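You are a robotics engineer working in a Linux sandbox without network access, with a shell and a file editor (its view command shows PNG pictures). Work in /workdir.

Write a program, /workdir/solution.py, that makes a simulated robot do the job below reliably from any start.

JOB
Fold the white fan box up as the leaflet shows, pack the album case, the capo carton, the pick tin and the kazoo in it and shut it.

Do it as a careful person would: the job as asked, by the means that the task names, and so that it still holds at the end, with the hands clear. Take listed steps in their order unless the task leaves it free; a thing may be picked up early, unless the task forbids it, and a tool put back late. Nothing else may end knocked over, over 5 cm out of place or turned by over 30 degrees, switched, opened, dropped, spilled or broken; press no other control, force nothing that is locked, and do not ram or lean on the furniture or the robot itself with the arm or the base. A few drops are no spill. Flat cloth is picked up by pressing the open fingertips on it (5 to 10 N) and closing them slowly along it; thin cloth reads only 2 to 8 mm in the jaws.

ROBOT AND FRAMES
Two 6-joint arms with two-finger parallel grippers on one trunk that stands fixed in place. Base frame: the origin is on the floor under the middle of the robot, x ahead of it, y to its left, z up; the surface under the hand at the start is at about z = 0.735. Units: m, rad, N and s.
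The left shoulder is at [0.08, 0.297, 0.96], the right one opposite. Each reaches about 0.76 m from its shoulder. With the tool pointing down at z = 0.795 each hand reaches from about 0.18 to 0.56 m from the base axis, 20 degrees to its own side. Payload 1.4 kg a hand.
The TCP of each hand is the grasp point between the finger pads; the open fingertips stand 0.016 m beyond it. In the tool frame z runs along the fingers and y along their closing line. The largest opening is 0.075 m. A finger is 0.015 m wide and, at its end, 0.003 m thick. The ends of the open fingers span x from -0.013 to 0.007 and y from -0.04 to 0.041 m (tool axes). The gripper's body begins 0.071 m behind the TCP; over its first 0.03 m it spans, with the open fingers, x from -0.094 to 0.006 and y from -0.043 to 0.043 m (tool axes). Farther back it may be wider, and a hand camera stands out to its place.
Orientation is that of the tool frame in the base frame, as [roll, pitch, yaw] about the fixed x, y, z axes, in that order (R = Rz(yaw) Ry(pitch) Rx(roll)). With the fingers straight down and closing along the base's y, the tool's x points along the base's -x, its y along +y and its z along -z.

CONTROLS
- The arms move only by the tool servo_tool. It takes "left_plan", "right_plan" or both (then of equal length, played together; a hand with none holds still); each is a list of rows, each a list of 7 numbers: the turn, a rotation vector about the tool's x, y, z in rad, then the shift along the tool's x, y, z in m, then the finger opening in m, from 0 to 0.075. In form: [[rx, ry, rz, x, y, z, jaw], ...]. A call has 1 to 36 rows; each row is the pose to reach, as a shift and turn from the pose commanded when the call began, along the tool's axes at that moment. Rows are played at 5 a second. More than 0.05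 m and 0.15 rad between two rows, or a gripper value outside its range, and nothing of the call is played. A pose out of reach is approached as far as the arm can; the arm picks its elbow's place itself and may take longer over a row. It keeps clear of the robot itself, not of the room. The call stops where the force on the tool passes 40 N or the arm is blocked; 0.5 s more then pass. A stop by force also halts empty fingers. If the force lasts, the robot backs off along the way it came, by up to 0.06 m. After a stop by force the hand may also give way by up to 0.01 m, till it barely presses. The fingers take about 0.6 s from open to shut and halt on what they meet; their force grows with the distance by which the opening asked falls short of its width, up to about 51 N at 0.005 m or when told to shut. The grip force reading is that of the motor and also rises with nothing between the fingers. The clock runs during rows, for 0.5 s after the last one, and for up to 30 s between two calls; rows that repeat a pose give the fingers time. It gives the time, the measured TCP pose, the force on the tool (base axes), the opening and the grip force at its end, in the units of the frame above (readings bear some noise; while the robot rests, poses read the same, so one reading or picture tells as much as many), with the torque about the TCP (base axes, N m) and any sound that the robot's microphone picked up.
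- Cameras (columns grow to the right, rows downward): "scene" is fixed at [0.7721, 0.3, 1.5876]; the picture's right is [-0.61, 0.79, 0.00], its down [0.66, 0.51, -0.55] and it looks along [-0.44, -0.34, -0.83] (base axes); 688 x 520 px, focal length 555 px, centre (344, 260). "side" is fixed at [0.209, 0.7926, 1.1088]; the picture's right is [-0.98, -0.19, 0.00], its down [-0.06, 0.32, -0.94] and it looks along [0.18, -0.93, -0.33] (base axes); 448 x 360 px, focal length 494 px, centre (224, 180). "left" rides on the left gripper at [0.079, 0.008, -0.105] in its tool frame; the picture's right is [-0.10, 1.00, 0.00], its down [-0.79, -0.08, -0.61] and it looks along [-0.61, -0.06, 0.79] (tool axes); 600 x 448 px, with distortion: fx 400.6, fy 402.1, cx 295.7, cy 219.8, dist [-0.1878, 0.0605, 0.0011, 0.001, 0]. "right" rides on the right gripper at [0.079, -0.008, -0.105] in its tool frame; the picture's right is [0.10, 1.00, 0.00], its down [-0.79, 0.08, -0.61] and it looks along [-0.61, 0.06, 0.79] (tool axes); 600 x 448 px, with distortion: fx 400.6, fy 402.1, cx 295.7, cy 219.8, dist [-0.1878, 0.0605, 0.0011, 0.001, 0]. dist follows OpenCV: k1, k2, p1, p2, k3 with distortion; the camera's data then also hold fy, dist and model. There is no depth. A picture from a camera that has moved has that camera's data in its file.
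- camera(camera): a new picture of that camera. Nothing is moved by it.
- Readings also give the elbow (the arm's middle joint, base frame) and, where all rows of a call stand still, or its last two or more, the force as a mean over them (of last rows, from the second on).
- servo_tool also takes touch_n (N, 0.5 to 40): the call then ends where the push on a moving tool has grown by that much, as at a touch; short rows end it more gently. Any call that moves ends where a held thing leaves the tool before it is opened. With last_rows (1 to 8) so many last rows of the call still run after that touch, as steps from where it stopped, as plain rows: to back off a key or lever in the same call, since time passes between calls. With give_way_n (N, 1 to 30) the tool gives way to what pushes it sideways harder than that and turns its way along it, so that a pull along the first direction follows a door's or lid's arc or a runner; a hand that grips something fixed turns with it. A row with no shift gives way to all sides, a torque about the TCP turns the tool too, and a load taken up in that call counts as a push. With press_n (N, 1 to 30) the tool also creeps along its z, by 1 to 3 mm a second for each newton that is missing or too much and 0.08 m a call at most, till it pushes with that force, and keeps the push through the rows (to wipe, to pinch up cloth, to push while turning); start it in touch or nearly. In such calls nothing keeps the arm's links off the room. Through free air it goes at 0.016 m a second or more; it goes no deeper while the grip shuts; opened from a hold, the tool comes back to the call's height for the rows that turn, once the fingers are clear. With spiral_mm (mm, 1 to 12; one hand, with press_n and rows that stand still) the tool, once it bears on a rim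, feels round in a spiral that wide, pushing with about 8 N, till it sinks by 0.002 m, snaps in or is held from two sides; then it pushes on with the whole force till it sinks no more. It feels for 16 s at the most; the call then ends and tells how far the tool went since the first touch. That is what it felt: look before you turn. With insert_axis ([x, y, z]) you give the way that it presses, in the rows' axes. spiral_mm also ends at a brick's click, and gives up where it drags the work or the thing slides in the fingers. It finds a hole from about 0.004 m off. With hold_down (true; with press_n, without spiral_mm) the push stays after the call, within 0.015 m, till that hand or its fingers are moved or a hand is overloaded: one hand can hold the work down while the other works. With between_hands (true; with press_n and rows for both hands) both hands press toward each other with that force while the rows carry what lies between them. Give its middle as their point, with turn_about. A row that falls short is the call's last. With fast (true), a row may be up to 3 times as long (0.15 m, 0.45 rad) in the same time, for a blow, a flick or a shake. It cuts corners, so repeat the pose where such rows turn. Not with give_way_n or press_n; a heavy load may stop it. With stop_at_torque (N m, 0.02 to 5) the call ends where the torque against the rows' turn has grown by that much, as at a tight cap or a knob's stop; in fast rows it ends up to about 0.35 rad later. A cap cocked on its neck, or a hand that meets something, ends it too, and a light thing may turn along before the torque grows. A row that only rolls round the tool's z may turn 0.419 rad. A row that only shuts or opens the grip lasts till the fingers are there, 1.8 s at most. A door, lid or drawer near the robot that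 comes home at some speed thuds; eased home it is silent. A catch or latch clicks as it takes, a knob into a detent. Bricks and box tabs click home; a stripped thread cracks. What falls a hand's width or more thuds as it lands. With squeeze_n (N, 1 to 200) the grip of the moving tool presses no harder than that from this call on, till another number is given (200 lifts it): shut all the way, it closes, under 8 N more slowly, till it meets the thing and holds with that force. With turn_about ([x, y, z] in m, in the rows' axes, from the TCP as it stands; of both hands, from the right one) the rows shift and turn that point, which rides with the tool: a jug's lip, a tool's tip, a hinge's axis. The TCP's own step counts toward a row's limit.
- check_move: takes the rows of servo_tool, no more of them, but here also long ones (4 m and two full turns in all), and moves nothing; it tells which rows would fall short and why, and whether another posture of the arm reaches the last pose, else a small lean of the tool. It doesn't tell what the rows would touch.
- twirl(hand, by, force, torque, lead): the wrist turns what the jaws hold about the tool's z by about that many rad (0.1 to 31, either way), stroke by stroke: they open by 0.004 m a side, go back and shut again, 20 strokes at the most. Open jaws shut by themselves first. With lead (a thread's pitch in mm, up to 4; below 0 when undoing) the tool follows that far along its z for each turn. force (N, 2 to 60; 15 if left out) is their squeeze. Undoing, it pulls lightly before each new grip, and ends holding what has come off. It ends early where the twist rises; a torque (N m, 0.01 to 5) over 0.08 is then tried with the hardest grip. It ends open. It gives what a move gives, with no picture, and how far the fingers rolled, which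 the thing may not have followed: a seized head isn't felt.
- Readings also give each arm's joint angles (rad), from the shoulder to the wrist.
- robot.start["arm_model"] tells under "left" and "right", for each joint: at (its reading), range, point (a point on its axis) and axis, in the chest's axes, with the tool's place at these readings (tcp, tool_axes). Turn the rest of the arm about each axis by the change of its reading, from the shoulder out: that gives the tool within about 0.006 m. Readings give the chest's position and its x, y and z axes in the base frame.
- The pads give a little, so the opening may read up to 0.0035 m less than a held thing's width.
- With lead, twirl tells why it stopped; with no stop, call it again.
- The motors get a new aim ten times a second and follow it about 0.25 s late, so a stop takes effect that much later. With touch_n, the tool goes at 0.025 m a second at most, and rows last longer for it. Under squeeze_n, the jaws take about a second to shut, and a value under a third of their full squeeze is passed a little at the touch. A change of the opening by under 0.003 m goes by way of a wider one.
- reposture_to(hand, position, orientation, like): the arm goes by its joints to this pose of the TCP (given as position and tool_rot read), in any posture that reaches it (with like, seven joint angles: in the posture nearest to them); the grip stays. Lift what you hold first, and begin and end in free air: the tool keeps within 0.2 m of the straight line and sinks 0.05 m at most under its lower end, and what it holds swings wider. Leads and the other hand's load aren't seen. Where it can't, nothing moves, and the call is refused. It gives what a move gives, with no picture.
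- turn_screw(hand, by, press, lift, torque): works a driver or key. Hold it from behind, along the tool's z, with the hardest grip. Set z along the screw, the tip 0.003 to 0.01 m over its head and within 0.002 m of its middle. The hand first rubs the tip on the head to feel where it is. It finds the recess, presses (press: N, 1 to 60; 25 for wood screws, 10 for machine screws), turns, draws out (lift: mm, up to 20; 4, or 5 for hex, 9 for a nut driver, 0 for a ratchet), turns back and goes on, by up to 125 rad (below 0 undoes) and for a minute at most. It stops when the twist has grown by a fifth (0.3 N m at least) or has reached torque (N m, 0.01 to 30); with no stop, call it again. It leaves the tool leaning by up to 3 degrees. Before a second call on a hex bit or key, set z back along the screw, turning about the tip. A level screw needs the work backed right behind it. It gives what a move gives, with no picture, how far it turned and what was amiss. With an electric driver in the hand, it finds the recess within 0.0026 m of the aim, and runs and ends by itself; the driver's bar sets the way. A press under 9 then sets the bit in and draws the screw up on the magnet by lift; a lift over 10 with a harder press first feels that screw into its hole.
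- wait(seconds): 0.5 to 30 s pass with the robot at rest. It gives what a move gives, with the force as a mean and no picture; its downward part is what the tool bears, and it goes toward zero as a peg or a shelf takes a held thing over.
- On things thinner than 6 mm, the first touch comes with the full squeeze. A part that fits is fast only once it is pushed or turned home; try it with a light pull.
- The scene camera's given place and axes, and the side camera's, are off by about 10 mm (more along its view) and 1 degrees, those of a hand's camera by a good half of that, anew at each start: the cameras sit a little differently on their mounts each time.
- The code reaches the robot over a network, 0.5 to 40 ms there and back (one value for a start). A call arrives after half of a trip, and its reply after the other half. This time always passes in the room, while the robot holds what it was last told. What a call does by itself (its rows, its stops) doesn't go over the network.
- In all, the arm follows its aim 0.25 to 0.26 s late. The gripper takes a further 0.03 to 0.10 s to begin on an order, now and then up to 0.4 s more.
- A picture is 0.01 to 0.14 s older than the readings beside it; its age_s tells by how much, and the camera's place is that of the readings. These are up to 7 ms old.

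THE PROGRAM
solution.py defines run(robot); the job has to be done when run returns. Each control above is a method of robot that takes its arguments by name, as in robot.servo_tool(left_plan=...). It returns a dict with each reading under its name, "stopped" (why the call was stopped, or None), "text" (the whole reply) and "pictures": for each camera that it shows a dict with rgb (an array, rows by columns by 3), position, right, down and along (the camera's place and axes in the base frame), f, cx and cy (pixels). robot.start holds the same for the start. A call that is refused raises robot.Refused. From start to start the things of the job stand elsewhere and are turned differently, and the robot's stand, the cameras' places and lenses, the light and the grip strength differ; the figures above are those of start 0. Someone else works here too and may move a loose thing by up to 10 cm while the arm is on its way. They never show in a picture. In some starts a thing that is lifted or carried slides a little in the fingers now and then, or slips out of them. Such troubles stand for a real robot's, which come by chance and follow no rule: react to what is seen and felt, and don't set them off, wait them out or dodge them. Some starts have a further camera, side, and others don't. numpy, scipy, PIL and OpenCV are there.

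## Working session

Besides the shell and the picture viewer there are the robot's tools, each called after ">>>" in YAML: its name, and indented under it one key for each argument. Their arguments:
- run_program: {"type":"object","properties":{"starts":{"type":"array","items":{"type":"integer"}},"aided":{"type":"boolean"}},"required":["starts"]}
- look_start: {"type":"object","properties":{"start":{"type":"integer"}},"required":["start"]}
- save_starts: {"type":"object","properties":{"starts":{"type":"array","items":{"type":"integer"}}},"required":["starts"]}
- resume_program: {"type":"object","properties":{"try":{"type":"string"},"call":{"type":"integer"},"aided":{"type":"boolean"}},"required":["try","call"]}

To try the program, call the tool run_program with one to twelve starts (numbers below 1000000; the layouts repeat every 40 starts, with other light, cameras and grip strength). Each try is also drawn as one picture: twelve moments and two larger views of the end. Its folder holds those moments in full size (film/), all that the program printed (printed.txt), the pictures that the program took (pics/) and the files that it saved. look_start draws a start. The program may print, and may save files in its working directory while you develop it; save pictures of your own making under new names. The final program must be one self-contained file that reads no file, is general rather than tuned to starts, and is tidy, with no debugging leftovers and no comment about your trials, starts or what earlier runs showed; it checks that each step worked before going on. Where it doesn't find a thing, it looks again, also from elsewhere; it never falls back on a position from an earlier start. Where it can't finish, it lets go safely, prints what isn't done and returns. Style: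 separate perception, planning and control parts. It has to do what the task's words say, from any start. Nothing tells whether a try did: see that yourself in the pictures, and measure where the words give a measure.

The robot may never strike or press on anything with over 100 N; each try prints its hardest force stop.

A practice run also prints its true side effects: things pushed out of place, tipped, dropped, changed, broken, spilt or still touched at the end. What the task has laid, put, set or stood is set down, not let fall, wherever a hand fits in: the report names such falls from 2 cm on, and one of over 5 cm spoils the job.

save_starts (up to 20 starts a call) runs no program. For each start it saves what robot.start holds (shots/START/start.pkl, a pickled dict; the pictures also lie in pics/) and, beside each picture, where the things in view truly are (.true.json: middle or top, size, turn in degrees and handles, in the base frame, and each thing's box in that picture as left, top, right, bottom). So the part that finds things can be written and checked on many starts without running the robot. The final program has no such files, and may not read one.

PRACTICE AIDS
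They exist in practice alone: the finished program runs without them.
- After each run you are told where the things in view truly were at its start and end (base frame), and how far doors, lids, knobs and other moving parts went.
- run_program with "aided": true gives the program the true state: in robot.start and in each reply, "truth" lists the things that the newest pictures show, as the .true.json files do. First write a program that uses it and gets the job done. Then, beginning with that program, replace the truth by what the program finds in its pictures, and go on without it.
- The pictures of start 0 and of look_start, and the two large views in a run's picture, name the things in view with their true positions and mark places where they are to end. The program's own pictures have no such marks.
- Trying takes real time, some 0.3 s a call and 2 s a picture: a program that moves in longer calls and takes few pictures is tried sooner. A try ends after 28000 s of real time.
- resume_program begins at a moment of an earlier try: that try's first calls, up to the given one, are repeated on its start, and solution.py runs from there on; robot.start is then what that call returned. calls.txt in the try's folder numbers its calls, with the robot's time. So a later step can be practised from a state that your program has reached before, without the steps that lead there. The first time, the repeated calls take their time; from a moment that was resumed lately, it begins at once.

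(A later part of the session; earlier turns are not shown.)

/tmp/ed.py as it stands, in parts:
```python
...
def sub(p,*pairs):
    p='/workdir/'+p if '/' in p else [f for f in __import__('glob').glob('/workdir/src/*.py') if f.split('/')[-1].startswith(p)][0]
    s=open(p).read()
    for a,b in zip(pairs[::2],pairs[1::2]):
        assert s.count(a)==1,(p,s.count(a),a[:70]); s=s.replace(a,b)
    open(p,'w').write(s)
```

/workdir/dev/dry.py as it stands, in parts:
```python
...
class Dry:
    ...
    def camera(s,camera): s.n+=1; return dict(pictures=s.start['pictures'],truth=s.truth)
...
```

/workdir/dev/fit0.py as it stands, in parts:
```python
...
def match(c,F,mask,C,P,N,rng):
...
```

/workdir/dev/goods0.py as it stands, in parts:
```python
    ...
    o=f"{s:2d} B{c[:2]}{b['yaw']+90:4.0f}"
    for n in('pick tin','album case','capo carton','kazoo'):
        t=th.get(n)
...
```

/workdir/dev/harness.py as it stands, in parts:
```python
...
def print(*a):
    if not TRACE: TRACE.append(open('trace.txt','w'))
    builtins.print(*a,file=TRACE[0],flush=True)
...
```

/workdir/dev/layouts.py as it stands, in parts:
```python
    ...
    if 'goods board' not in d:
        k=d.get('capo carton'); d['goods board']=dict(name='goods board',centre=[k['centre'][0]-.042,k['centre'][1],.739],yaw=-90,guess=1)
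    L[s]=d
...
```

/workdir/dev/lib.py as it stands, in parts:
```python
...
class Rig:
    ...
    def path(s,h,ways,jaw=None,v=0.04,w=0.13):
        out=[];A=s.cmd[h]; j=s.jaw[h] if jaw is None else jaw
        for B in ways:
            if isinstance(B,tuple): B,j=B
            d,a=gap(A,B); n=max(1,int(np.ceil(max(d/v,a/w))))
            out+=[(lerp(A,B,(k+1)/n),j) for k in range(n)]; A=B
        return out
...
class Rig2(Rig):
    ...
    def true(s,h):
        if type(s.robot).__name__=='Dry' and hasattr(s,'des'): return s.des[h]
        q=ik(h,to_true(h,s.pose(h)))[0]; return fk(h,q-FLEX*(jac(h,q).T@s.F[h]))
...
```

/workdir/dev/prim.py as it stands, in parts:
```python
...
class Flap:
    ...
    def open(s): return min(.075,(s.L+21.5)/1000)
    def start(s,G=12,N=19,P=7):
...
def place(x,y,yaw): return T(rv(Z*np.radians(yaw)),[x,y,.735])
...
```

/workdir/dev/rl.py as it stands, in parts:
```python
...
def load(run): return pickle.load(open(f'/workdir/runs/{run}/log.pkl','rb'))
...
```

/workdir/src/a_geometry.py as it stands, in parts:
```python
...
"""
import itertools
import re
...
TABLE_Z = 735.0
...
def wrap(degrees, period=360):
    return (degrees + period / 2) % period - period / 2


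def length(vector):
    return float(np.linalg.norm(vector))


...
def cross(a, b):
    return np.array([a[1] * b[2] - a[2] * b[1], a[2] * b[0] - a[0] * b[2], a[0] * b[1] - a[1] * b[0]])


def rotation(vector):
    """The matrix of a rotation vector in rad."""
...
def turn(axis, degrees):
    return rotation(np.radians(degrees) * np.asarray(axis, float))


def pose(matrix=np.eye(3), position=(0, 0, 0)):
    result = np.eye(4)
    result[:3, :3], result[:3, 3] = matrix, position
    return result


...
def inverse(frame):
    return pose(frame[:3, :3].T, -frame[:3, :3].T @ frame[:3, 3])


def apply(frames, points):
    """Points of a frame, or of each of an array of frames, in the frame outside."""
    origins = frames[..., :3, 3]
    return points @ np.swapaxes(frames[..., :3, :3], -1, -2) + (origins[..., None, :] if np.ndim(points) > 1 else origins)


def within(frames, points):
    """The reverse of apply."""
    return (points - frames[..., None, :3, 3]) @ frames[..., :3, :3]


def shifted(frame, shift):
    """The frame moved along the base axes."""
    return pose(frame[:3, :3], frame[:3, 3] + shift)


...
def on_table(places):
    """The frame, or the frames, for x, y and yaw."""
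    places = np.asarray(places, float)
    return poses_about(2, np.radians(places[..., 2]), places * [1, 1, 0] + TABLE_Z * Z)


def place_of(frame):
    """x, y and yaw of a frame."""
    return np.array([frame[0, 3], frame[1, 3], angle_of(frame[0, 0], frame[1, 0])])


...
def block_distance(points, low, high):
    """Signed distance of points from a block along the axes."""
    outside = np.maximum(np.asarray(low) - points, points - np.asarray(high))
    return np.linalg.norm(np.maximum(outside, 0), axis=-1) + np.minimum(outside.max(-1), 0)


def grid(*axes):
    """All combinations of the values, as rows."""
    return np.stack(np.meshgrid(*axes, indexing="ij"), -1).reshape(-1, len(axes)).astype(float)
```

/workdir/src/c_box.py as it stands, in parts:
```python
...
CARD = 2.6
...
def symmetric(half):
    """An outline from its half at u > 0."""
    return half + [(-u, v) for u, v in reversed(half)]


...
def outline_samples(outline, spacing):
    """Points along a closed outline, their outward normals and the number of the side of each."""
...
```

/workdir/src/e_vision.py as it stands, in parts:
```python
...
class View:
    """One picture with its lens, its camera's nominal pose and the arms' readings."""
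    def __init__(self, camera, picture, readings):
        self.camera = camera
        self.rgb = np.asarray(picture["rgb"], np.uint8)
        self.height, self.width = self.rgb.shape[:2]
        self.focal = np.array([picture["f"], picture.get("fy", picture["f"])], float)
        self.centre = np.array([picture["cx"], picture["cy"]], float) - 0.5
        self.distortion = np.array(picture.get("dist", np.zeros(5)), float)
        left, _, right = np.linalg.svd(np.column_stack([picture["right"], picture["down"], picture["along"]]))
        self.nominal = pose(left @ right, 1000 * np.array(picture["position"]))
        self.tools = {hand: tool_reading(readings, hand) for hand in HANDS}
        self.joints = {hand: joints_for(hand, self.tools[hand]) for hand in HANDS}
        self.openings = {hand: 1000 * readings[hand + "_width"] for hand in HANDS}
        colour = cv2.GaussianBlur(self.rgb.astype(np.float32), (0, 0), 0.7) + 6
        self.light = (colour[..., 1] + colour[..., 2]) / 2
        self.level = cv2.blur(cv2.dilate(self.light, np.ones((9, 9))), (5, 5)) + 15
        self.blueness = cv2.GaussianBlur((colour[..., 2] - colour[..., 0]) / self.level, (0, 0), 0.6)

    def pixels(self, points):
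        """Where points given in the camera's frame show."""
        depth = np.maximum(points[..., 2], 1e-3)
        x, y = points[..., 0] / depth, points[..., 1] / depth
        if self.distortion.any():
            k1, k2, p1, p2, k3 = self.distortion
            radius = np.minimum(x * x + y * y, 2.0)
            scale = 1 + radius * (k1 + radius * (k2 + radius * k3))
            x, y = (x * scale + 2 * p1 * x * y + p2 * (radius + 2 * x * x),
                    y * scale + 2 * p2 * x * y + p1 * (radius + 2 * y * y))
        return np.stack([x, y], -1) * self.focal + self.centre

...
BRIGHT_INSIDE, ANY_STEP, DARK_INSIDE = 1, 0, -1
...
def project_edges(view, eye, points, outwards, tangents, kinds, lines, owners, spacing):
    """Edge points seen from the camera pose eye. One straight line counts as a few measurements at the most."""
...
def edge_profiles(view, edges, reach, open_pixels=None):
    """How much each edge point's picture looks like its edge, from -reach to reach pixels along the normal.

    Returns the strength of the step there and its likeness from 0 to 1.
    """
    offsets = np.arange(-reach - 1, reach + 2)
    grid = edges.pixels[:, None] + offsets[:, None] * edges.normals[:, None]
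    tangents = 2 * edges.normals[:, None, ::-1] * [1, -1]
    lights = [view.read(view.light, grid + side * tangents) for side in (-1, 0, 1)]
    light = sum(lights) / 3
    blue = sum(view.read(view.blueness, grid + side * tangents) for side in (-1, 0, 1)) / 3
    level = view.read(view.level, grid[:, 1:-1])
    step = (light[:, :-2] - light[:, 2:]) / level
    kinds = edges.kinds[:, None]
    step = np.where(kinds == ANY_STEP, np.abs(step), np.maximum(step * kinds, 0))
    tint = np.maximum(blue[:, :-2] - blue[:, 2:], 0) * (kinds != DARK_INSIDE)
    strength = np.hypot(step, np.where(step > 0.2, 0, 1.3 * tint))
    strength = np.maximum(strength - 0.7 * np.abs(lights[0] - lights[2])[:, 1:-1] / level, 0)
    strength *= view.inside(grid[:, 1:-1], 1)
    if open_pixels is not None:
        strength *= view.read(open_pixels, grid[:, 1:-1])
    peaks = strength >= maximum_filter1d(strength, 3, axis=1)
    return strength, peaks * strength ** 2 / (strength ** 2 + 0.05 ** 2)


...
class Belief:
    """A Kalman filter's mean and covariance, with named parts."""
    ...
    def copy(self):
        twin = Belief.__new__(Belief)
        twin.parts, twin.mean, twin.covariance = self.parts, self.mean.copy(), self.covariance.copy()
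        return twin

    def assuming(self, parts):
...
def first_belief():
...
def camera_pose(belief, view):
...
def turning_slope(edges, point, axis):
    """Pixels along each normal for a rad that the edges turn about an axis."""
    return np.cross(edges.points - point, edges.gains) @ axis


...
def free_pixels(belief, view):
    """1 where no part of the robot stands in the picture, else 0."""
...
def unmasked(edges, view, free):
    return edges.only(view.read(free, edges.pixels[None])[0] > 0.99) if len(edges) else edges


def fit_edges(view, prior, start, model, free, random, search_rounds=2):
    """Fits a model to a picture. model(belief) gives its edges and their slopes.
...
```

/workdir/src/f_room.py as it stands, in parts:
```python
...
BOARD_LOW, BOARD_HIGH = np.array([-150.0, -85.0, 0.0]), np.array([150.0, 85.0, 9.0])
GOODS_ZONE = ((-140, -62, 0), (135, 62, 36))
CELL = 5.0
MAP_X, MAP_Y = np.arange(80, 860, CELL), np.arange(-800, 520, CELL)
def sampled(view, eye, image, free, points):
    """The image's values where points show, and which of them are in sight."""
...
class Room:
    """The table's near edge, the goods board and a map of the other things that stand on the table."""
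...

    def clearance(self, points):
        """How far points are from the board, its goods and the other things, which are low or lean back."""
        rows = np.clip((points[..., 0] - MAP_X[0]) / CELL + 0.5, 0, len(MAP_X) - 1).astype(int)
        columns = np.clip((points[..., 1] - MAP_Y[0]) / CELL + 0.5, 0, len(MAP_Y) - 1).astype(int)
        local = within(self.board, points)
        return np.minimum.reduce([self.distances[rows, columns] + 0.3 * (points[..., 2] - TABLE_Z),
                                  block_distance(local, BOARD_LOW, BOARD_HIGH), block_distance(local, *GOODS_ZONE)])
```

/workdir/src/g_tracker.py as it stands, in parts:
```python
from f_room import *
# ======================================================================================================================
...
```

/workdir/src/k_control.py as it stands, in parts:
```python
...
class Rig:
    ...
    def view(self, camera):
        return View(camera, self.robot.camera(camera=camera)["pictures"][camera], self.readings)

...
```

```bash
cd /workdir; cat > dev/goods1.py <<'E'
import json,glob,numpy as np,cv2
tiles=[]
for s in range(0,40):
    th={t['name']:t for t in json.load(open(f'shots/{s}/pics/000_scene.true.json'))['things']}
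    im=cv2.imread(f'shots/{s}/pics/000_scene.png')
    b=th.get('goods board')
    if not b: continue
    l,t,r,bt=b['box']; cx,cy=(l+r)//2,(t+bt)//2
    im=cv2.copyMakeBorder(im,120,120,120,120,0)
    tiles.append(im[int(cy):int(cy)+240,int(cx):int(cx)+240])
tiles=tiles[:24]
cv2.imwrite('dev/v/a.png',np.vstack([np.hstack(tiles[i:i+6]) for i in range(0,24,6)]))
E
python dev/goods1.py
```

```text
(no output)
```

View /workdir/dev/v/a.png

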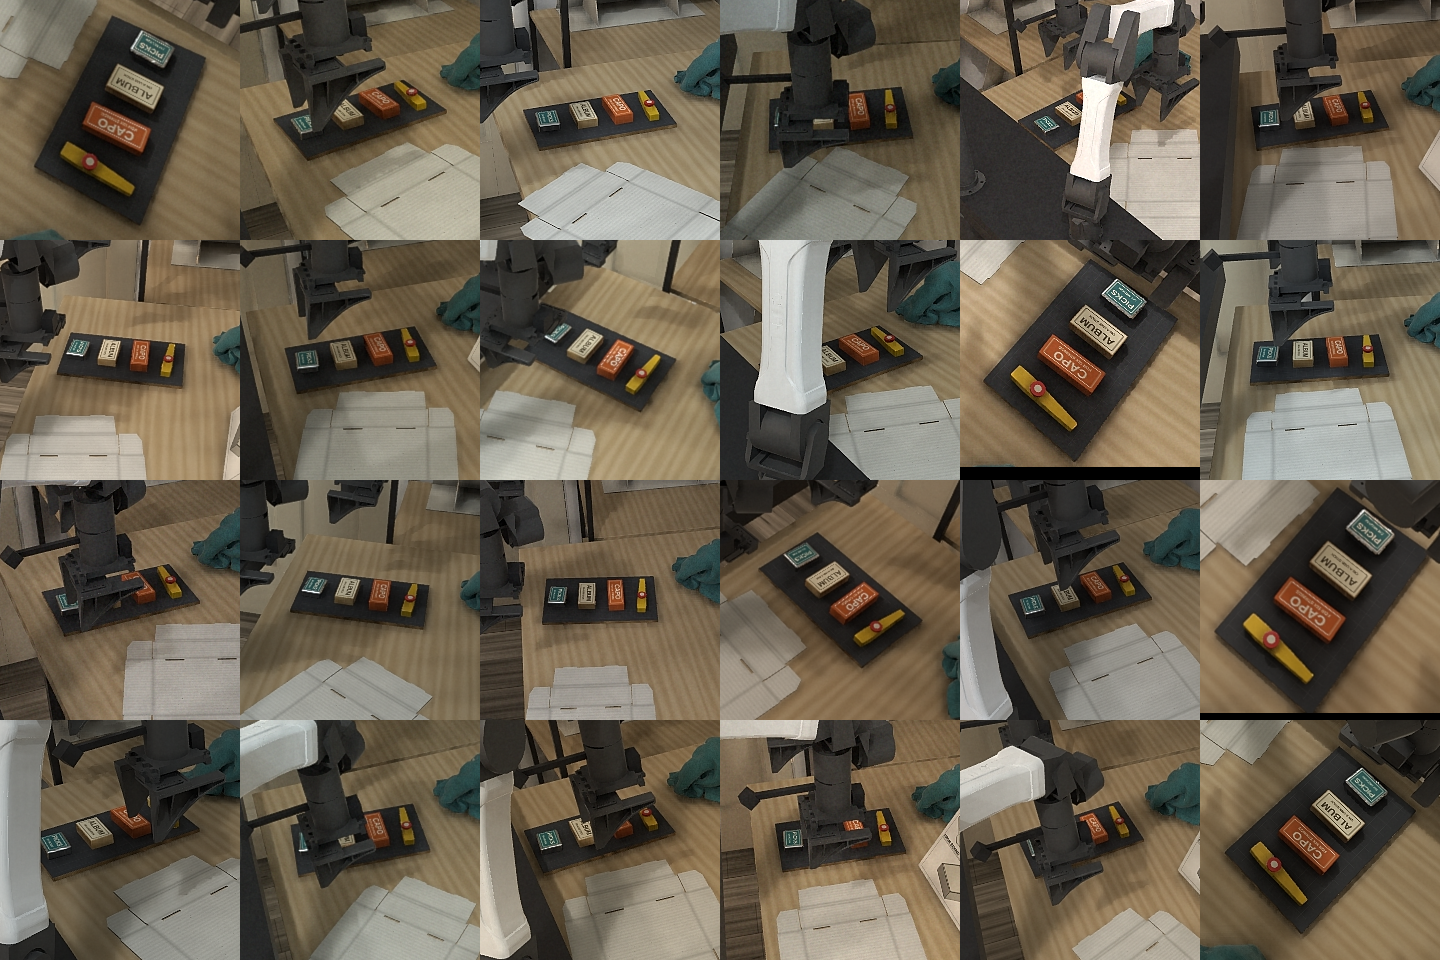

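```bash
cd /workdir; ls dev/v dev | head -100
```

```text
dev:
__pycache__
coll.py
dry.py
dry2.py
dry_all.txt
ed.py
fit0.pkl
fit0.py
fit1.py
goods0.py
goods1.py
harness.py
kin.py
layouts.py
lc.py
lib.py
model.py
mont.py
over.py
plot.py
prim.py
probe.py
rl.py
rooms.pkl
t_all.py
t_arm.py
t_cal.py
t_fing.py
t_fing2.py
t_geo.py
t_mode.py
t_mode2.py
t_plan.py
t_probe.py
t_room.py
t_stat.py
t_stat2.py
t_track.py
topv.py
v
vis.py
x_mid.py
x_roll.py
x_v.py

dev/v:
a.png
b.png
m0.png
m1.png
m2.png
```

```bash
cd /workdir; python - <<'E'
import json,glob,cv2,numpy as np
best=[]
for f in glob.glob('shots/*/pics/*.true.json'):
    for t in json.load(open(f))['things']:
        if 'leaflet' in t['name'] and 'box' in t:
            l,tp,r,b=t['box']; im=cv2.imread(f.replace('.true.json','.png')); h,w=im.shape[:2]
            if l>=-10 and tp>=-10 and r<=w+10 and b<=h+10: best.append(((r-l)*(b-tp),f,t['box']))
best.sort(reverse=True); print(best[:8])
tiles=[]
for _,f,(l,t,r,b) in best[:4]:
    im=cv2.imread(f.replace('.true.json','.png'))[max(0,int(t)):int(b),max(0,int(l)):int(r)]
    tiles.append(cv2.resize(im,(760,600),interpolation=cv2.INTER_CUBIC))
cv2.imwrite('dev/v/a.png',np.vstack([np.hstack(tiles[:2]),np.hstack(tiles[2:])]))
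E
```

```text
[]Traceback (most recent call last):
  File "<stdin>", line 13, in <module>
    return _nx.concatenate(arrs, 1, dtype=dtype, casting=casting)
           ~~~~~~~~~~~~~~~^^^^^^^^^^^^^^^^^^^^^^^^^^^^^^^^^^^^^^^
ValueError: need at least one array to concatenate
```

View /workdir/dev/v/a.png

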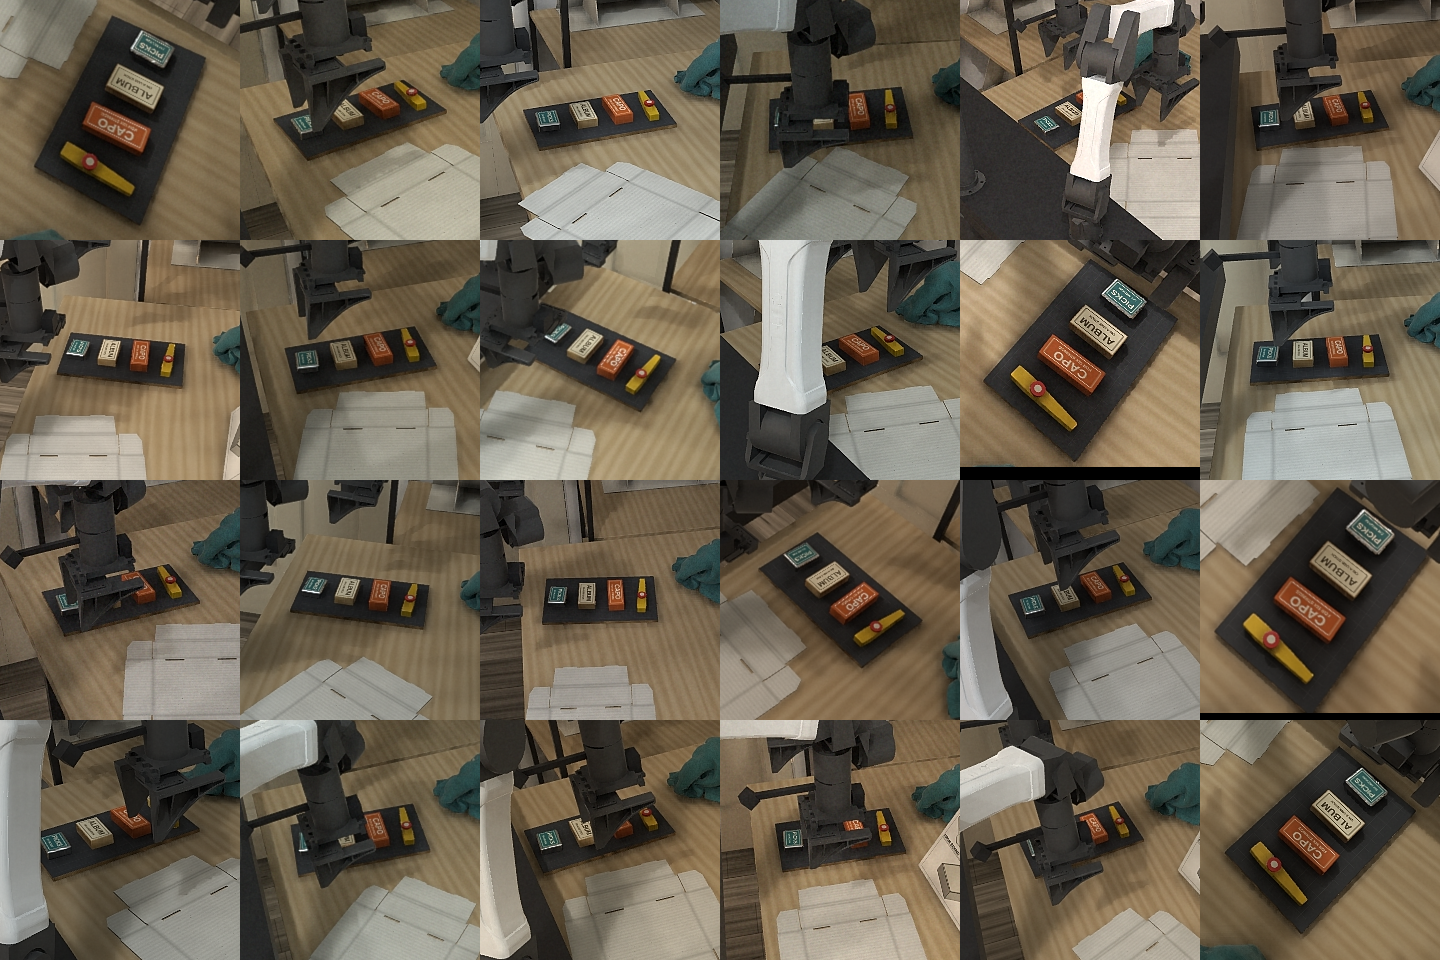

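```bash
cd /workdir; python - <<'E'
import json,glob,cv2,numpy as np
best=[]
for f in glob.glob('shots/*/pics/*.true.json'):
    for t in json.load(open(f))['things']:
        if 'leaflet' in t['name'] and 'box' in t:
            l,tp,r,b=t['box']; im=cv2.imread(f.replace('.true.json','.png')); h,w=im.shape[:2]
            l2,t2,r2,b2=max(l,0),max(tp,0),min(r,w),min(b,h)
            best.append((((r2-l2)*(b2-t2))**2/((r-l)*(b-tp)),f,(l2,t2,r2,b2)))
best.sort(reverse=True); print(len(best),best[:4])
tiles=[]
for _,f,(l,t,r,b) in best[:2]:
    im=cv2.imread(f.replace('.true.json','.png'))[max(0,int(t)):int(b),max(0,int(l)):int(r)]
    tiles.append(cv2.resize(im,(700,600),interpolation=cv2.INTER_CUBIC))
if tiles: cv2.imwrite('dev/v/a.png',np.hstack(tiles))
E
grep -l leaflet runs/*/pics/*.json 2>/dev/null | head -3; ls runs/087_start0 runs/087_start0/pics | head -40
```

```text
0 []
runs/087_start0:
calls.txt
film
film.png
lid.pkl
log.pkl
pics
printed.txt
solution.py
src
trace.txt

runs/087_start0/pics:
362_left.json
362_left.png
365_left.json
365_left.png
366_right.json
366_right.png
381_scene.json
381_scene.png
382_right.json
382_right.png
```

```bash
cd /workdir; python - <<'E'
import cv2,numpy as np
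tiles=[cv2.resize(cv2.imread(f'shots/{s}/pics/000_left.png'),(300,224)) for s in range(0,20)]
cv2.imwrite('dev/v/a.png',np.vstack([np.hstack(tiles[i:i+5]) for i in range(0,20,5)]))
E
```

```text
(no output)
```

View /workdir/dev/v/a.png

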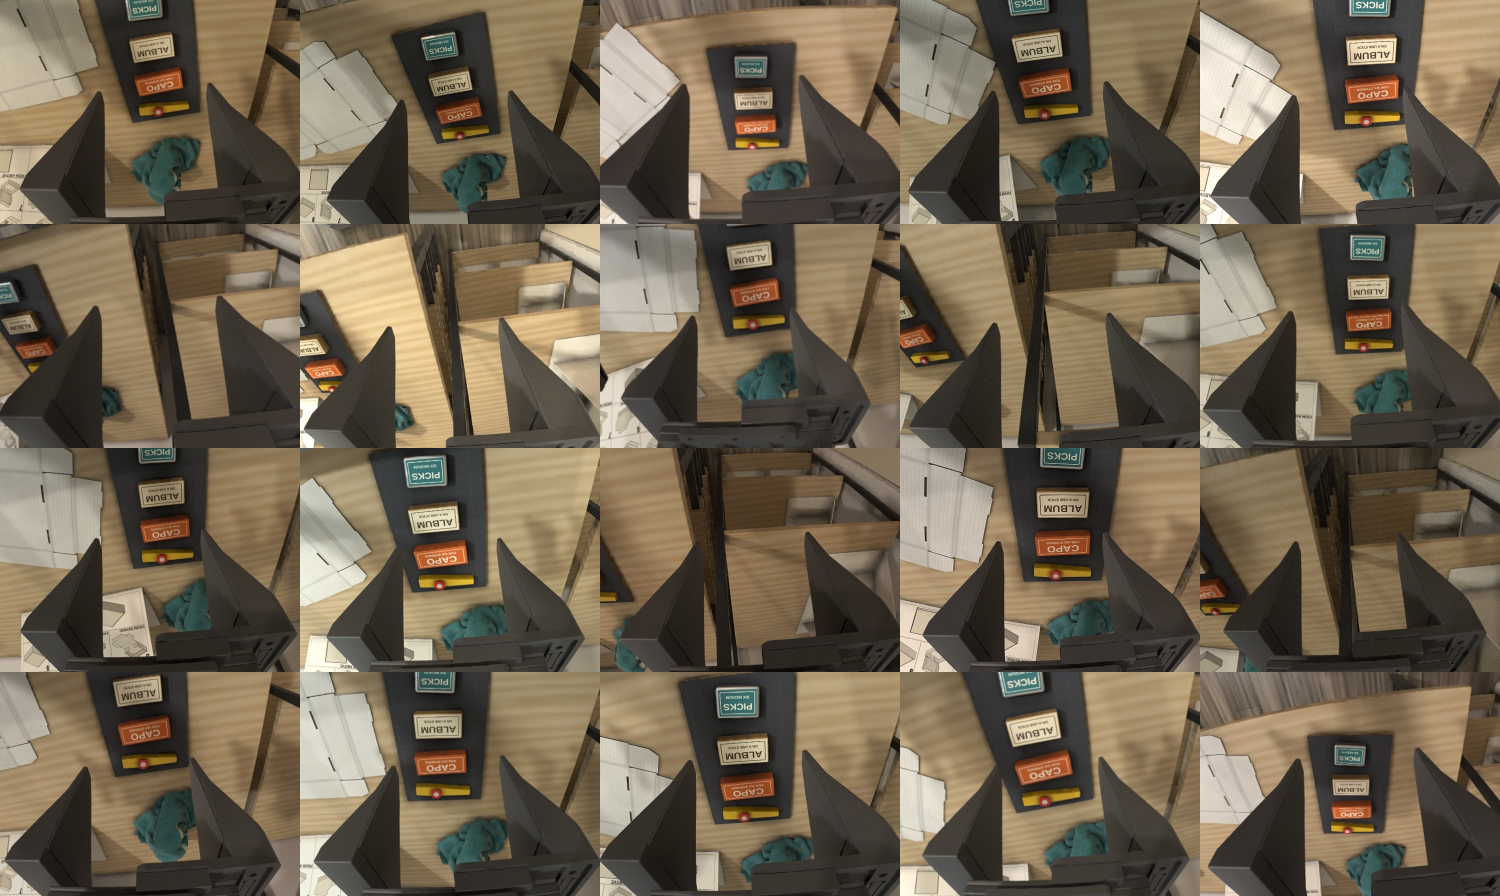

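```bash
cd /workdir; python - <<'E'
import json,cv2,numpy as np
d=json.load(open('shots/0/pics/000_scene.true.json')); print({k:v for k,v in d.items() if k!='things'}); print([t for t in d['things'] if t['name']=='white fan box' or 'goal' in t['name']])
tiles=[]
for s,c in((0,'left'),(0,'side'),(11,'left'),(15,'left'),(4,'left'),(7,'left')):
    try: th={t['name']:t for t in json.load(open(f'shots/{s}/pics/000_{c}.true.json'))['things']}
    except Exception as e: print(e); continue
    if 'kazoo' not in th: continue
    l,t,r,b=th['kazoo']['box']; im=cv2.copyMakeBorder(cv2.imread(f'shots/{s}/pics/000_{c}.png'),100,100,100,100,0); cx,cy=(l+r)//2+100,(t+b)//2+100
    tiles.append(cv2.resize(im[cy-75:cy+35,cx-80:cx+80],None,fx=3,fy=3,interpolation=cv2.INTER_CUBIC))
while len(tiles)<6: tiles.append(tiles[0]*0)
cv2.imwrite('dev/v/a.png',np.vstack([np.hstack(tiles[:3]),np.hstack(tiles[3:6])]))
E
```

```text
{'time_s': 0.0}
[{'name': 'white fan box', 'centre': [0.335, -0.064, 0.736], 'size': [0.183, 0.163, 0.003], 'yaw': -172.0, 'tilt': 0, 'foot_top_z': [0.735, 0.738], 'box': [270, 213, 397, 323]}]
```

View /workdir/dev/v/a.png

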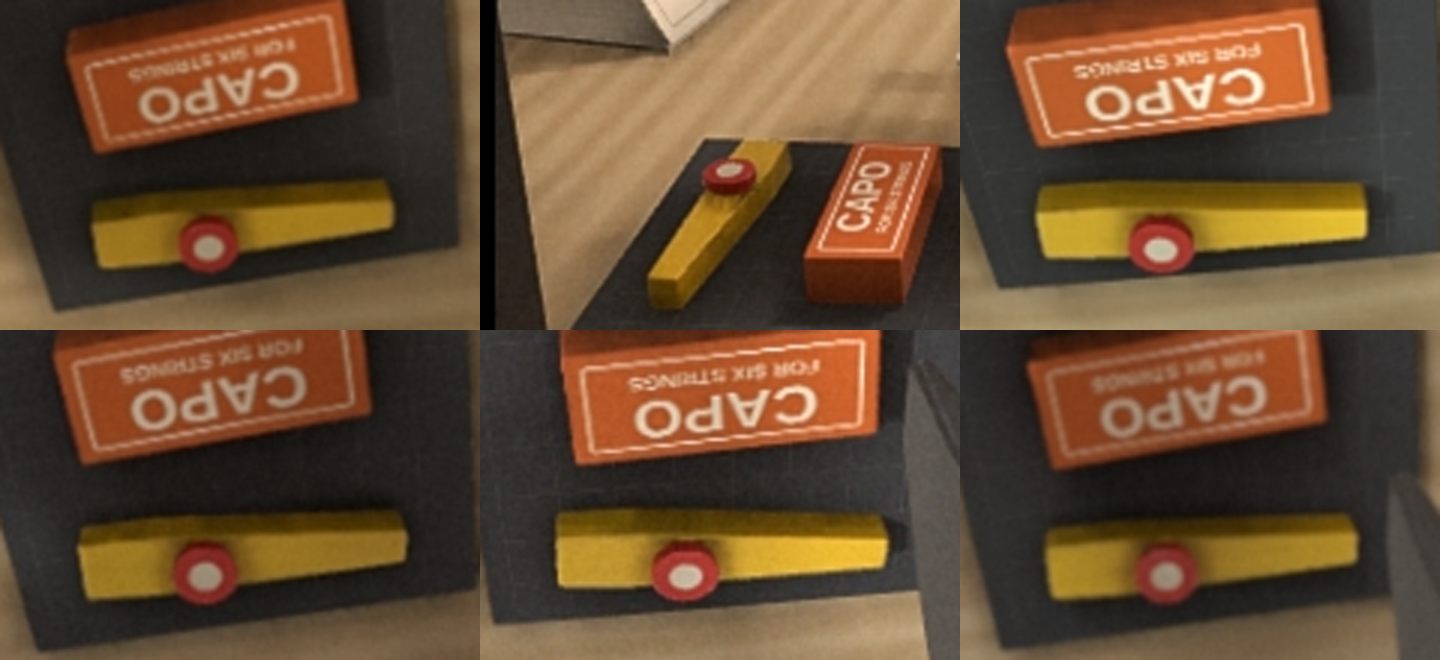

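```bash
cd /workdir
cat > dev/goods2.py <<'E'
import json,glob,numpy as np,cv2
import matplotlib; matplotlib.use('Agg')
E
python -c "import matplotlib" ; cat > dev/goods2.py <<'E'
import json,glob,numpy as np,cv2
np.set_printoptions(precision=2,suppress=True,linewidth=200)
D={}
for f in sorted(glob.glob('shots/*/pics/*.true.json')):
    th={t['name']:t for t in json.load(open(f))['things']}
    im=cv2.GaussianBlur(cv2.imread(f.replace('.true.json','.png'))[...,::-1].astype(np.float32),(0,0),1)+8; h,w=im.shape[:2]
    cam=f.split('_')[-1].split('.')[0]
    if cam=='side': continue
    L=np.log(im); F=np.dstack([L[...,0]-L[...,1],L[...,1]-L[...,2],L[...,1]-np.log(np.percentile(im[...,1],80))])
    for n in('pick tin','album case','capo carton','kazoo','white fan box','goods board'):
        if n not in th or 'box' not in th[n]: continue
        l,t,r,b=th[n]['box']
        if l<0 or t<0 or r>w or b>h: continue
        k=0.33 if n!='goods board' else 0.2
        p=F[int(t+k*(b-t)):int(b-k*(b-t))+1,int(l+k*(r-l)):int(r-k*(r-l))+1].reshape(-1,3)
        key={'pick tin':-p[:,0],'album case':p[:,2],'capo carton':p[:,0],'kazoo':p[:,1],'white fan box':p[:,2],'goods board':-p[:,2]}[n]
        D.setdefault(n,[]).append(np.median(p[key>=np.percentile(key,60)],0))
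    p=F.reshape(-1,3); p=p[(p[:,2]>-0.3)&(p[:,1]>0.2)&(p[:,0]<0.4)&(p[:,1]<0.7)]
    if len(p)>1000: D.setdefault('wood',[]).append(np.median(p,0))
for n,v in D.items(): print(n,len(v)); print(np.percentile(v,[3,15,50,85,97],axis=0).T)
E
python dev/goods2.py
```

```text
album case 76
[[ 0.02  0.05  0.08  0.11  0.16]
 [ 0.14  0.16  0.18  0.23  0.27]
 [-0.38 -0.28 -0.05  0.2   0.3 ]]
capo carton 98
[[ 0.47  0.54  0.6   0.66  0.7 ]
 [ 0.4   0.47  0.55  0.62  0.66]
 [-1.22 -1.   -0.74 -0.5  -0.41]]
kazoo 106
[[ 0.19  0.23  0.27  0.31  0.35]
 [ 0.86  1.01  1.17  1.34  1.51]
 [-1.18 -1.02 -0.59 -0.14 -0.05]]
wood 120
[[ 0.09  0.11  0.14  0.17  0.21]
 [ 0.22  0.24  0.28  0.31  0.34]
 [-0.25 -0.23 -0.15 -0.05 -0.01]]
pick tin 55
[[-0.59 -0.48 -0.37 -0.25  0.02]
 [-0.    0.02  0.05  0.09  0.12]
 [-0.95 -0.7  -0.56 -0.39 -0.3 ]]
white fan box 61
[[-0.04 -0.01  0.02  0.05  0.07]
 [ 0.01  0.03  0.07  0.1   0.12]
 [-0.01  0.03  0.08  0.14  0.2 ]]
goods board 37
[[-0.02  0.02  0.05  0.08  0.13]
 [-0.02  0.01  0.05  0.08  0.13]
 [-1.66 -1.63 -1.54 -1.32 -1.18]]Traceback (most recent call last):
  File "<string>", line 1, in <module>
    import matplotlib
ModuleNotFoundError: No module named 'matplotlib'
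```

```bash
cd /workdir; cat > src/d_goods.py <<'E'
from c_box import *
# ======================================================================================================================
# Model of the goods
# ======================================================================================================================


@dataclass(frozen=True)
class Good:
    """A prism. Its frame lies under its middle, with x across it and y along it."""
    name: str
    half: tuple            # its outline at x > 0, counter-clockwise
    height: float
    tint: tuple            # log of red over green and of green over blue
    tint_spread: tuple
    slot: tuple            # u, v and yaw of its place in the box

    @property
    def outline(self):
        return np.array(symmetric(list(self.half)), float)

    @property
    def width(self):
        return 2 * self.outline[:, 0].max()

    @property
    def corners(self):
        return np.array([(x, y, z) for x, y in self.outline for z in (0, self.height)])

    @property
    def place_in_box(self):
        return pose(turn(Z, self.slot[2]), (*self.slot[:2], CARD))

    def on_side(self):
        return replace(self, half=oblong(self.height, 2 * self.half[-1][1]), height=self.width)


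def oblong(width, long):
    return (width / 2, -long / 2), (width / 2, long / 2)


# The slots leave room for the fingers beside each good when they are filled in this order, and for the wings and flap.
GOODS = {good.name: good for good in (
    Good("album case", oblong(44, 80), 20, (0.09, 0.19), (0.11, 0.13), (11, -35, 0)),
    Good("capo carton", oblong(40, 95), 22, (0.62, 0.55), (0.17, 0.2), (-28, 35, 90)),
    Good("pick tin", oblong(46, 62), 18, (-0.38, 0.05), (0.17, 0.14), (-48, -32, 0)),
    Good("kazoo", ((10, -57), (11.5, -18), (6, 57)), 15, (0.27, 1.2), (0.14, 0.35), (58, -5, 0)))}
PACKING_SPACE = ((-84, -86, -8), (84, 67, 52))
E
cat > src/g_goods.py <<'E'
from d_goods import *
from f_room import *
# ======================================================================================================================
# Perception: the goods
# ======================================================================================================================

FINE_CELL = 2.0
RESTING = {"shift": [5.0, 5.0, 3.0], "turn": np.radians([1.0, 1.0, 6.0])}
IN_HAND = {"shift": [1.5, 8.0, 5.0], "turn": np.radians([9.0, 6.0, 2.0])}


@dataclass
class Sighting:
    good: Good
    frame: np.ndarray

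    @property
    def corners(self):
        return apply(self.frame, self.good.corners)


def likeness_image(view, good, scale):
    """From 0 to 1, how much each pixel looks like a good. scale is the pixels to a mm."""
    colour = np.log(cv2.GaussianBlur(view.rgb.astype(np.float32), (0, 0), 0.8) + 8)
    tints = (colour[..., :2] - colour[..., 1:] - good.tint) / good.tint_spread
    likeness = np.exp(-0.25 * (tints ** 2).sum(-1) ** 1.5).astype(np.float32)
    patch = cv2.getStructuringElement(cv2.MORPH_ELLIPSE, (1 + 2 * int(2 + 3 * scale),) * 2)
    if length(good.tint) < 0.3:
        # A good with the tint of the table and the card is told from them by its dark print on a bright ground.
        ground = cv2.morphologyEx(colour[..., 1], cv2.MORPH_CLOSE, patch)
        bright = np.clip((ground - np.percentile(colour[..., 1], 90) + 0.9) / 0.3, 0, 1)
        printed = np.clip((ground - colour[..., 1] - 0.08) / 0.12, 0, 1) * bright
        likeness *= bright * cv2.dilate(printed, patch, iterations=2)
    return cv2.morphologyEx(likeness, cv2.MORPH_CLOSE, patch)


def footprint_filter(good, yaw):
    """Takes the mean within a good's outline, less the mean in a ring around it."""
    reach = int((np.linalg.norm(good.outline, axis=1).max() + 12) / FINE_CELL)
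    inside = np.zeros((2 * reach + 1,) * 2, np.uint8)
    cv2.fillConvexPoly(inside, np.round(good.outline @ turn(Z, yaw)[1::-1, :2].T / FINE_CELL + reach).astype(np.int32), 1)
    ring = cv2.dilate(inside, np.ones((11, 11))) - cv2.dilate(inside, np.ones((5, 5)))
    return (inside / inside.sum() - ring / ring.sum()).astype(np.float32)


def likely_places(view, eye, likeness, free, good, middle, span):
    """Up to three frames within a span of a point, where a patch of the good's shape looks like it."""
    steps = np.arange(-span - 60, span + 61, FINE_CELL)
    cells = (middle + grid(steps, steps, [good.height])).reshape(len(steps), len(steps), 3)
    values, seen = sampled(view, eye, likeness, free, cells)
    yaws = np.arange(0, 180, 10)
    scores = np.array([cv2.filter2D(values * seen, -1, footprint_filter(good, yaw), borderType=cv2.BORDER_CONSTANT)
                       for yaw in yaws])
    best = scores.max(0) * (np.abs(cells - middle)[..., :2].max(-1) <= span)
    for _ in range(3):
        cell = np.unravel_index(best.argmax(), best.shape)
        if best[cell] < 0.22:
            return
        yield pose(turn(Z, yaws[scores[:, cell[0], cell[1]].argmax()]), cells[cell] - good.height * Z)
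        best[np.linalg.norm(cells - cells[cell], axis=-1) < 35] = 0


def good_edges(view, eye, good, frame):
    """The rim of a good's top, and the feet of the sides that are turned to the camera."""
    points, normals, lines = outline_samples(good.outline, 3.0)
    facing = ((apply(inverse(frame), eye[:3, 3]) - points) * normals).sum(1) > 0
    points, lines = np.vstack([points + good.height * Z, points[facing]]), np.r_[lines, lines[facing] + 10]
    normals, trust = np.vstack([normals, normals[facing]]), np.r_[1 - 0.3 * facing, np.full(facing.sum(), 0.6)]
    edges = project_edges(view, eye, apply(frame, points), normals @ frame[:3, :3].T, np.cross(normals, Z) @ frame[:3, :3].T,
                          np.full(len(points), ANY_STEP), lines, np.arange(len(points)), 3.0)
    return replace(edges, weights=edges.weights * trust[edges.owners])


def fit_good(view, eye, free, guess, spreads, random):
    """A sighting near a guess, the log odds for it and the share of its edges that match."""
    def frame_of(belief):
        return guess.frame @ pose(rotation(belief["turn"]), belief["shift"])

    def model(belief):
        edges, axes = unmasked(good_edges(view, eye, guess.good, frame_of(belief)), view, free), guess.frame[:3, :3]
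        return edges, np.hstack([edges.gains @ axes, turning_slope(edges, frame_of(belief)[:3, 3], axes)])

    prior = Belief(spreads)
    belief, edges, matched = fit_edges(view, prior, prior, model, free, random)
    surprise = length(belief.mean / np.sqrt(np.diag(prior.covariance))) ** 2 / 2
    odds = 2 * edges.weights @ (matched - 0.35) - surprise
    return Sighting(guess.good, frame_of(belief)), odds, edges.weights @ matched / (edges.weights.sum() + 1)


class GoodsFinder:
    """Finds a good in one picture."""

    def __init__(self, belief, room, view, good, middle):
        self.room, self.good, self.middle = room, good, middle
        self.eye, self.free = camera_pose(belief, view), free_pixels(belief, view)
        self.likeness = likeness_image(view, good, view.focal[0] / length(self.eye[:3, 3] - middle))
        self.view = view.for_tint(0.25 * self.likeness)
        self.random = np.random.default_rng(0)

    def tint_share(self, sighting):
        """How much the top of a sighting looks like the good."""
        top = sighting.good.corners[1::2]
        points = apply(sighting.frame, 0.8 * grid(*np.linspace(top.min(0), top.max(0), 9).T[:2], [top[0, 2] / 0.8]))
        values, seen = sampled(self.view, self.eye, self.likeness, self.free, points)
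        return (values * seen).sum() / max(seen.sum(), 0.5 * len(points))

    def best_of(self, guesses, spreads):
        fits = [fit_good(self.view, self.eye, self.free, guess, spreads, self.random) for guess in guesses]
        fits = [(odds + 10 * self.tint_share(sighting), sighting) for sighting, odds, share in fits
                if share > 0.45 and odds > 0 and self.tint_share(sighting) > 0.35]
        return max(fits, key=lambda fit: fit[0])[1] if fits else None

    def guesses(self, good, span):
        for frame in likely_places(self.view, self.eye, self.likeness, self.free, good, self.middle, span):
            sight = frame[:3, 3] + good.height * Z - self.eye[:3, 3]
            frame = shifted(frame, sight / sight[2] * (self.room.ground(frame[:3, 3]) - frame[2, 3]))
            if self.room.thing_distance(frame[:3, 3]) > -10:
                yield from (Sighting(good, frame @ pose(turn(Z, yaw))) for yaw in (0, 180)[:len(good.half) - 1])

    def at_rest(self, span):
        """The good where it lies within a span of the middle, flat or else on its side."""
        return self.best_of(self.guesses(self.good, span), RESTING) or self.best_of(self.guesses(self.good.on_side(), span), RESTING)
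E
PYTHONPATH=dev python - <<'E'
from ed import sub
sub('e_','''    def pixels(self, points):''','''    def for_tint(self, tint):
        """A copy in which the edges of coloured things show, which have more of a tint than what lies around them."""
        twin = copy.copy(self)
        twin.light = cv2.GaussianBlur(self.rgb[..., :2].mean(-1, dtype=np.float32), (0, 0), 0.7) + 6
        twin.level = cv2.blur(cv2.dilate(twin.light, np.ones((9, 9))), (5, 5)) + 15
        twin.tint = cv2.GaussianBlur(tint, (0, 0), 0.6)
        return twin

    def pixels(self, points):''','self.blueness = ','self.tint = ','view.blueness','view.tint',
'''        twin = Belief.__new__(Belief)
        twin.parts, twin.mean, twin.covariance = self.parts, self.mean.copy(), self.covariance.copy()
        return twin
''','''        twin = copy.copy(self)
        twin.mean, twin.covariance = self.mean.copy(), self.covariance.copy()
        return twin
''')
sub('a_','import itertools','import copy\nimport itertools')
sub('f_','''    def clearance(self, points):
        """How far points are from the board, its goods and the other things, which are low or lean back."""
        rows = np.clip((points[..., 0] - MAP_X[0]) / CELL + 0.5, 0, len(MAP_X) - 1).astype(int)
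        columns = np.clip((points[..., 1] - MAP_Y[0]) / CELL + 0.5, 0, len(MAP_Y) - 1).astype(int)
        local = within(self.board, points)
        return np.minimum.reduce([self.distances[rows, columns] + 0.3 * (points[..., 2] - TABLE_Z),
                                  block_distance(local, BOARD_LOW, BOARD_HIGH), block_distance(local, *GOODS_ZONE)])
''','''    def thing_distance(self, points):
        """How far points are from the other things, which are low or lean back."""
        rows = np.clip((points[..., 0] - MAP_X[0]) / CELL + 0.5, 0, len(MAP_X) - 1).astype(int)
        columns = np.clip((points[..., 1] - MAP_Y[0]) / CELL + 0.5, 0, len(MAP_Y) - 1).astype(int)
        return self.distances[rows, columns] + 0.3 * (points[..., 2] - TABLE_Z)

    def clearance(self, points):
        """How far points are from the board, its goods and the other things."""
        local = within(self.board, points)
        return np.minimum.reduce([self.thing_distance(points), block_distance(local, BOARD_LOW, BOARD_HIGH),
                                  block_distance(local, *GOODS_ZONE)])

    def ground(self, point):
        """The height of the board or the table under a point."""
        on_board = (np.abs(apply(inverse(self.board), point)[:2]) < BOARD_HIGH[:2]).all()
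        return TABLE_Z + BOARD_HIGH[2] * on_board
''')
sub('g_tr','from f_room import *','from g_goods import *')
E
cat dev/ed.py; cat > dev/t_goods.py <<'E'
import sys,pickle,json,glob,time,numpy as np,cv2
sys.path.insert(0,'src'); sys.dont_write_bytecode=True
from g_tracker import *
np.set_printoptions(precision=1,suppress=True,linewidth=200)
class R:
    def __init__(s,b): s.board=b
    ground=Room.ground
    def thing_distance(s,p): return 50
n=0;bad=0;E=[]
for s in map(int,sys.argv[1:]) if len(sys.argv)>1 else range(40):
    st=pickle.load(open(f'shots/{s}/start.pkl','rb')); al={}
    for f in glob.glob(f'shots/{s}/pics/*.true.json'): al.update({t['name']:t for t in json.load(open(f))['things']})
    if 'goods board' not in al: continue
    b=al['goods board']; room=R(on_table([b['centre'][0]*1e3,b['centre'][1]*1e3,b['yaw']+90]))
    for cam in('left','scene'):
        th={t['name']:t for t in json.load(open(f'shots/{s}/pics/000_{cam}.true.json'))['things']}
        v=View(cam,st['pictures'][cam],st); B=first_belief(); o=f'{s} {cam[0]}'; t0=time.time(); errs=[]
        for name,g in GOODS.items():
            vis=name in th and 'box' in th[name] and th[name]['box'][1]>0 and th[name]['box'][0]>0
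            f=GoodsFinder(B,room,v,g,room.board[:3,3]+5*Z); r=f.at_rest(230)
            if r is None:
                if vis: o+=f' {name[0]}:MISS'; bad+=1
                continue
            t=al.get(name)
            if not t: continue
            e=np.r_[r.frame[:3,3]-np.array(t['centre'])*1e3+[0,0,t['size'][2]*500],wrap(place_of(r.frame)[2]-t['yaw']-90,360 if name=='kazoo' else 180)]
            errs.append((name,e,r.good is not g)); n+=1
        if errs:
            m=np.median([e[:2] for _,e,_ in errs],0)
            for name,e,side in errs:
                d=e-np.r_[m,0,0]; E.append((cam,name,*d))
                if np.abs(d[:2]).max()>14 or abs(d[3])>7 or side or np.abs(m).max()>45: o+=f' {name[0]}:{d}{"side"*side}'
        if len(o)>5: print(o)
print(n,bad,time.time()-t0)
for cam in('left','scene'):
    for name in GOODS:
        a=np.array([e[2:] for e in E if e[:2]==(cam,name)]); print(cam,name,len(a),np.median(a,0),np.percentile(np.abs(a-np.median(a,0)),80,axis=0))
E
time python dev/t_goods.py
```

```text
import sys
def sub(p,*pairs):
    p='/workdir/'+p if '/' in p else [f for f in __import__('glob').glob('/workdir/src/*.py') if f.split('/')[-1].startswith(p)][0]
    s=open(p).read()
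    for a,b in zip(pairs[::2],pairs[1::2]):
        assert s.count(a)==1,(p,s.count(a),a[:70]); s=s.replace(a,b)
    open(p,'w').write(s)
1 s a:MISS c:MISS p:MISS k:MISS
2 l c:MISS k:MISS
2 s k:MISS
3 s a:MISS c:MISS p:MISS k:MISS
4 l p:[ 5.6 -2.4  0.1 -0.1]side
4 s a:MISS c:MISS k:MISS
7 s a:MISS p:MISS k:MISS
9 s a:[ 0.7  5.6 -0.6  0.4] c:[ -0.7 -13.5  -0.8   0.2] p:[ 4.5  3.  -1.8  1.1] k:[-4.7 -3.   0.7  0.5]
10 s k:MISS a:[ 0.   0.  -0.7 -0.5] c:[-0.5  5.5 -2.8 -0.1] p:[ 0.8 -1.6 -1.5  0.1]
11 l p:MISS
11 s p:MISS
13 l p:[ 6.3  5.1  2.  -2.3]side
13 s a:MISS c:MISS k:MISS
16 s k:MISS
17 s a:MISS c:MISS p:MISS k:MISS
18 s k:MISS
19 l c:MISS k:[-13.2  11.2  -1.3 177.3]side
19 s k:MISS c:[ -1.1 -17.   -0.9  -1.3]
22 l p:[-0.9 -0.7  0.  -2.9]side
22 s a:MISS c:MISS k:MISS
24 s c:MISS p:MISS k:MISS
25 s a:MISS p:MISS
26 s a:MISS c:MISS k:MISS
27 s c:MISS k:MISS
29 l p:MISS
29 s p:MISS k:MISS
30 l p:[ 7.8 -6.3 -0.  -0.6]side
31 l a:MISS c:MISS
31 s c:MISS p:MISS k:MISS
32 s a:MISS c:MISS p:MISS k:MISS
33 l c:MISS
33 s a:MISS c:MISS p:MISS k:MISS
35 l c:MISS p:MISS
35 s k:MISS c:[  0.8 -15.3  -0.8   1.2]
36 l c:MISS p:MISS a:[67.9  5.3 -0.4 -0.6]side k:[-67.9  -5.3   2.3  -2.9]
36 s k:MISS
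39 l c:MISS
39 s c:MISS p:MISS
154 70 1.08919095993042
left album case 29 [ 0.4  0.  -2.8 -0.6] [1.9 3.9 3.7 2.4]
left capo carton 23 [ 0.   0.  -0.9  0.5] [0.9 0.9 3.5 3. ]
left pick tin 13 [ 0.6  0.4 -2.8 -0.6] [5.4 4.6 2.9 1.7]
left kazoo 29 [-2.4 -1.8  1.   0. ] [4.2 4.2 2.1 3.2]
scene album case 17 [ 0.   0.  -0.3 -0.3] [1.  1.9 0.6 1.1]
scene capo carton 17 [ 0.   0.  -0.6 -0.1] [1.2 9.4 1.8 1.3]
scene pick tin 17 [ 0.   0.  -0.9  0.7] [1.4 2.7 0.8 2.4]
scene kazoo 9 [-0.2  0.3  0.8  0.4] [2.4 2.3 0.9 1.2]
real	1m1.814s
user	1m44.880s
sys	0m0.851s
```

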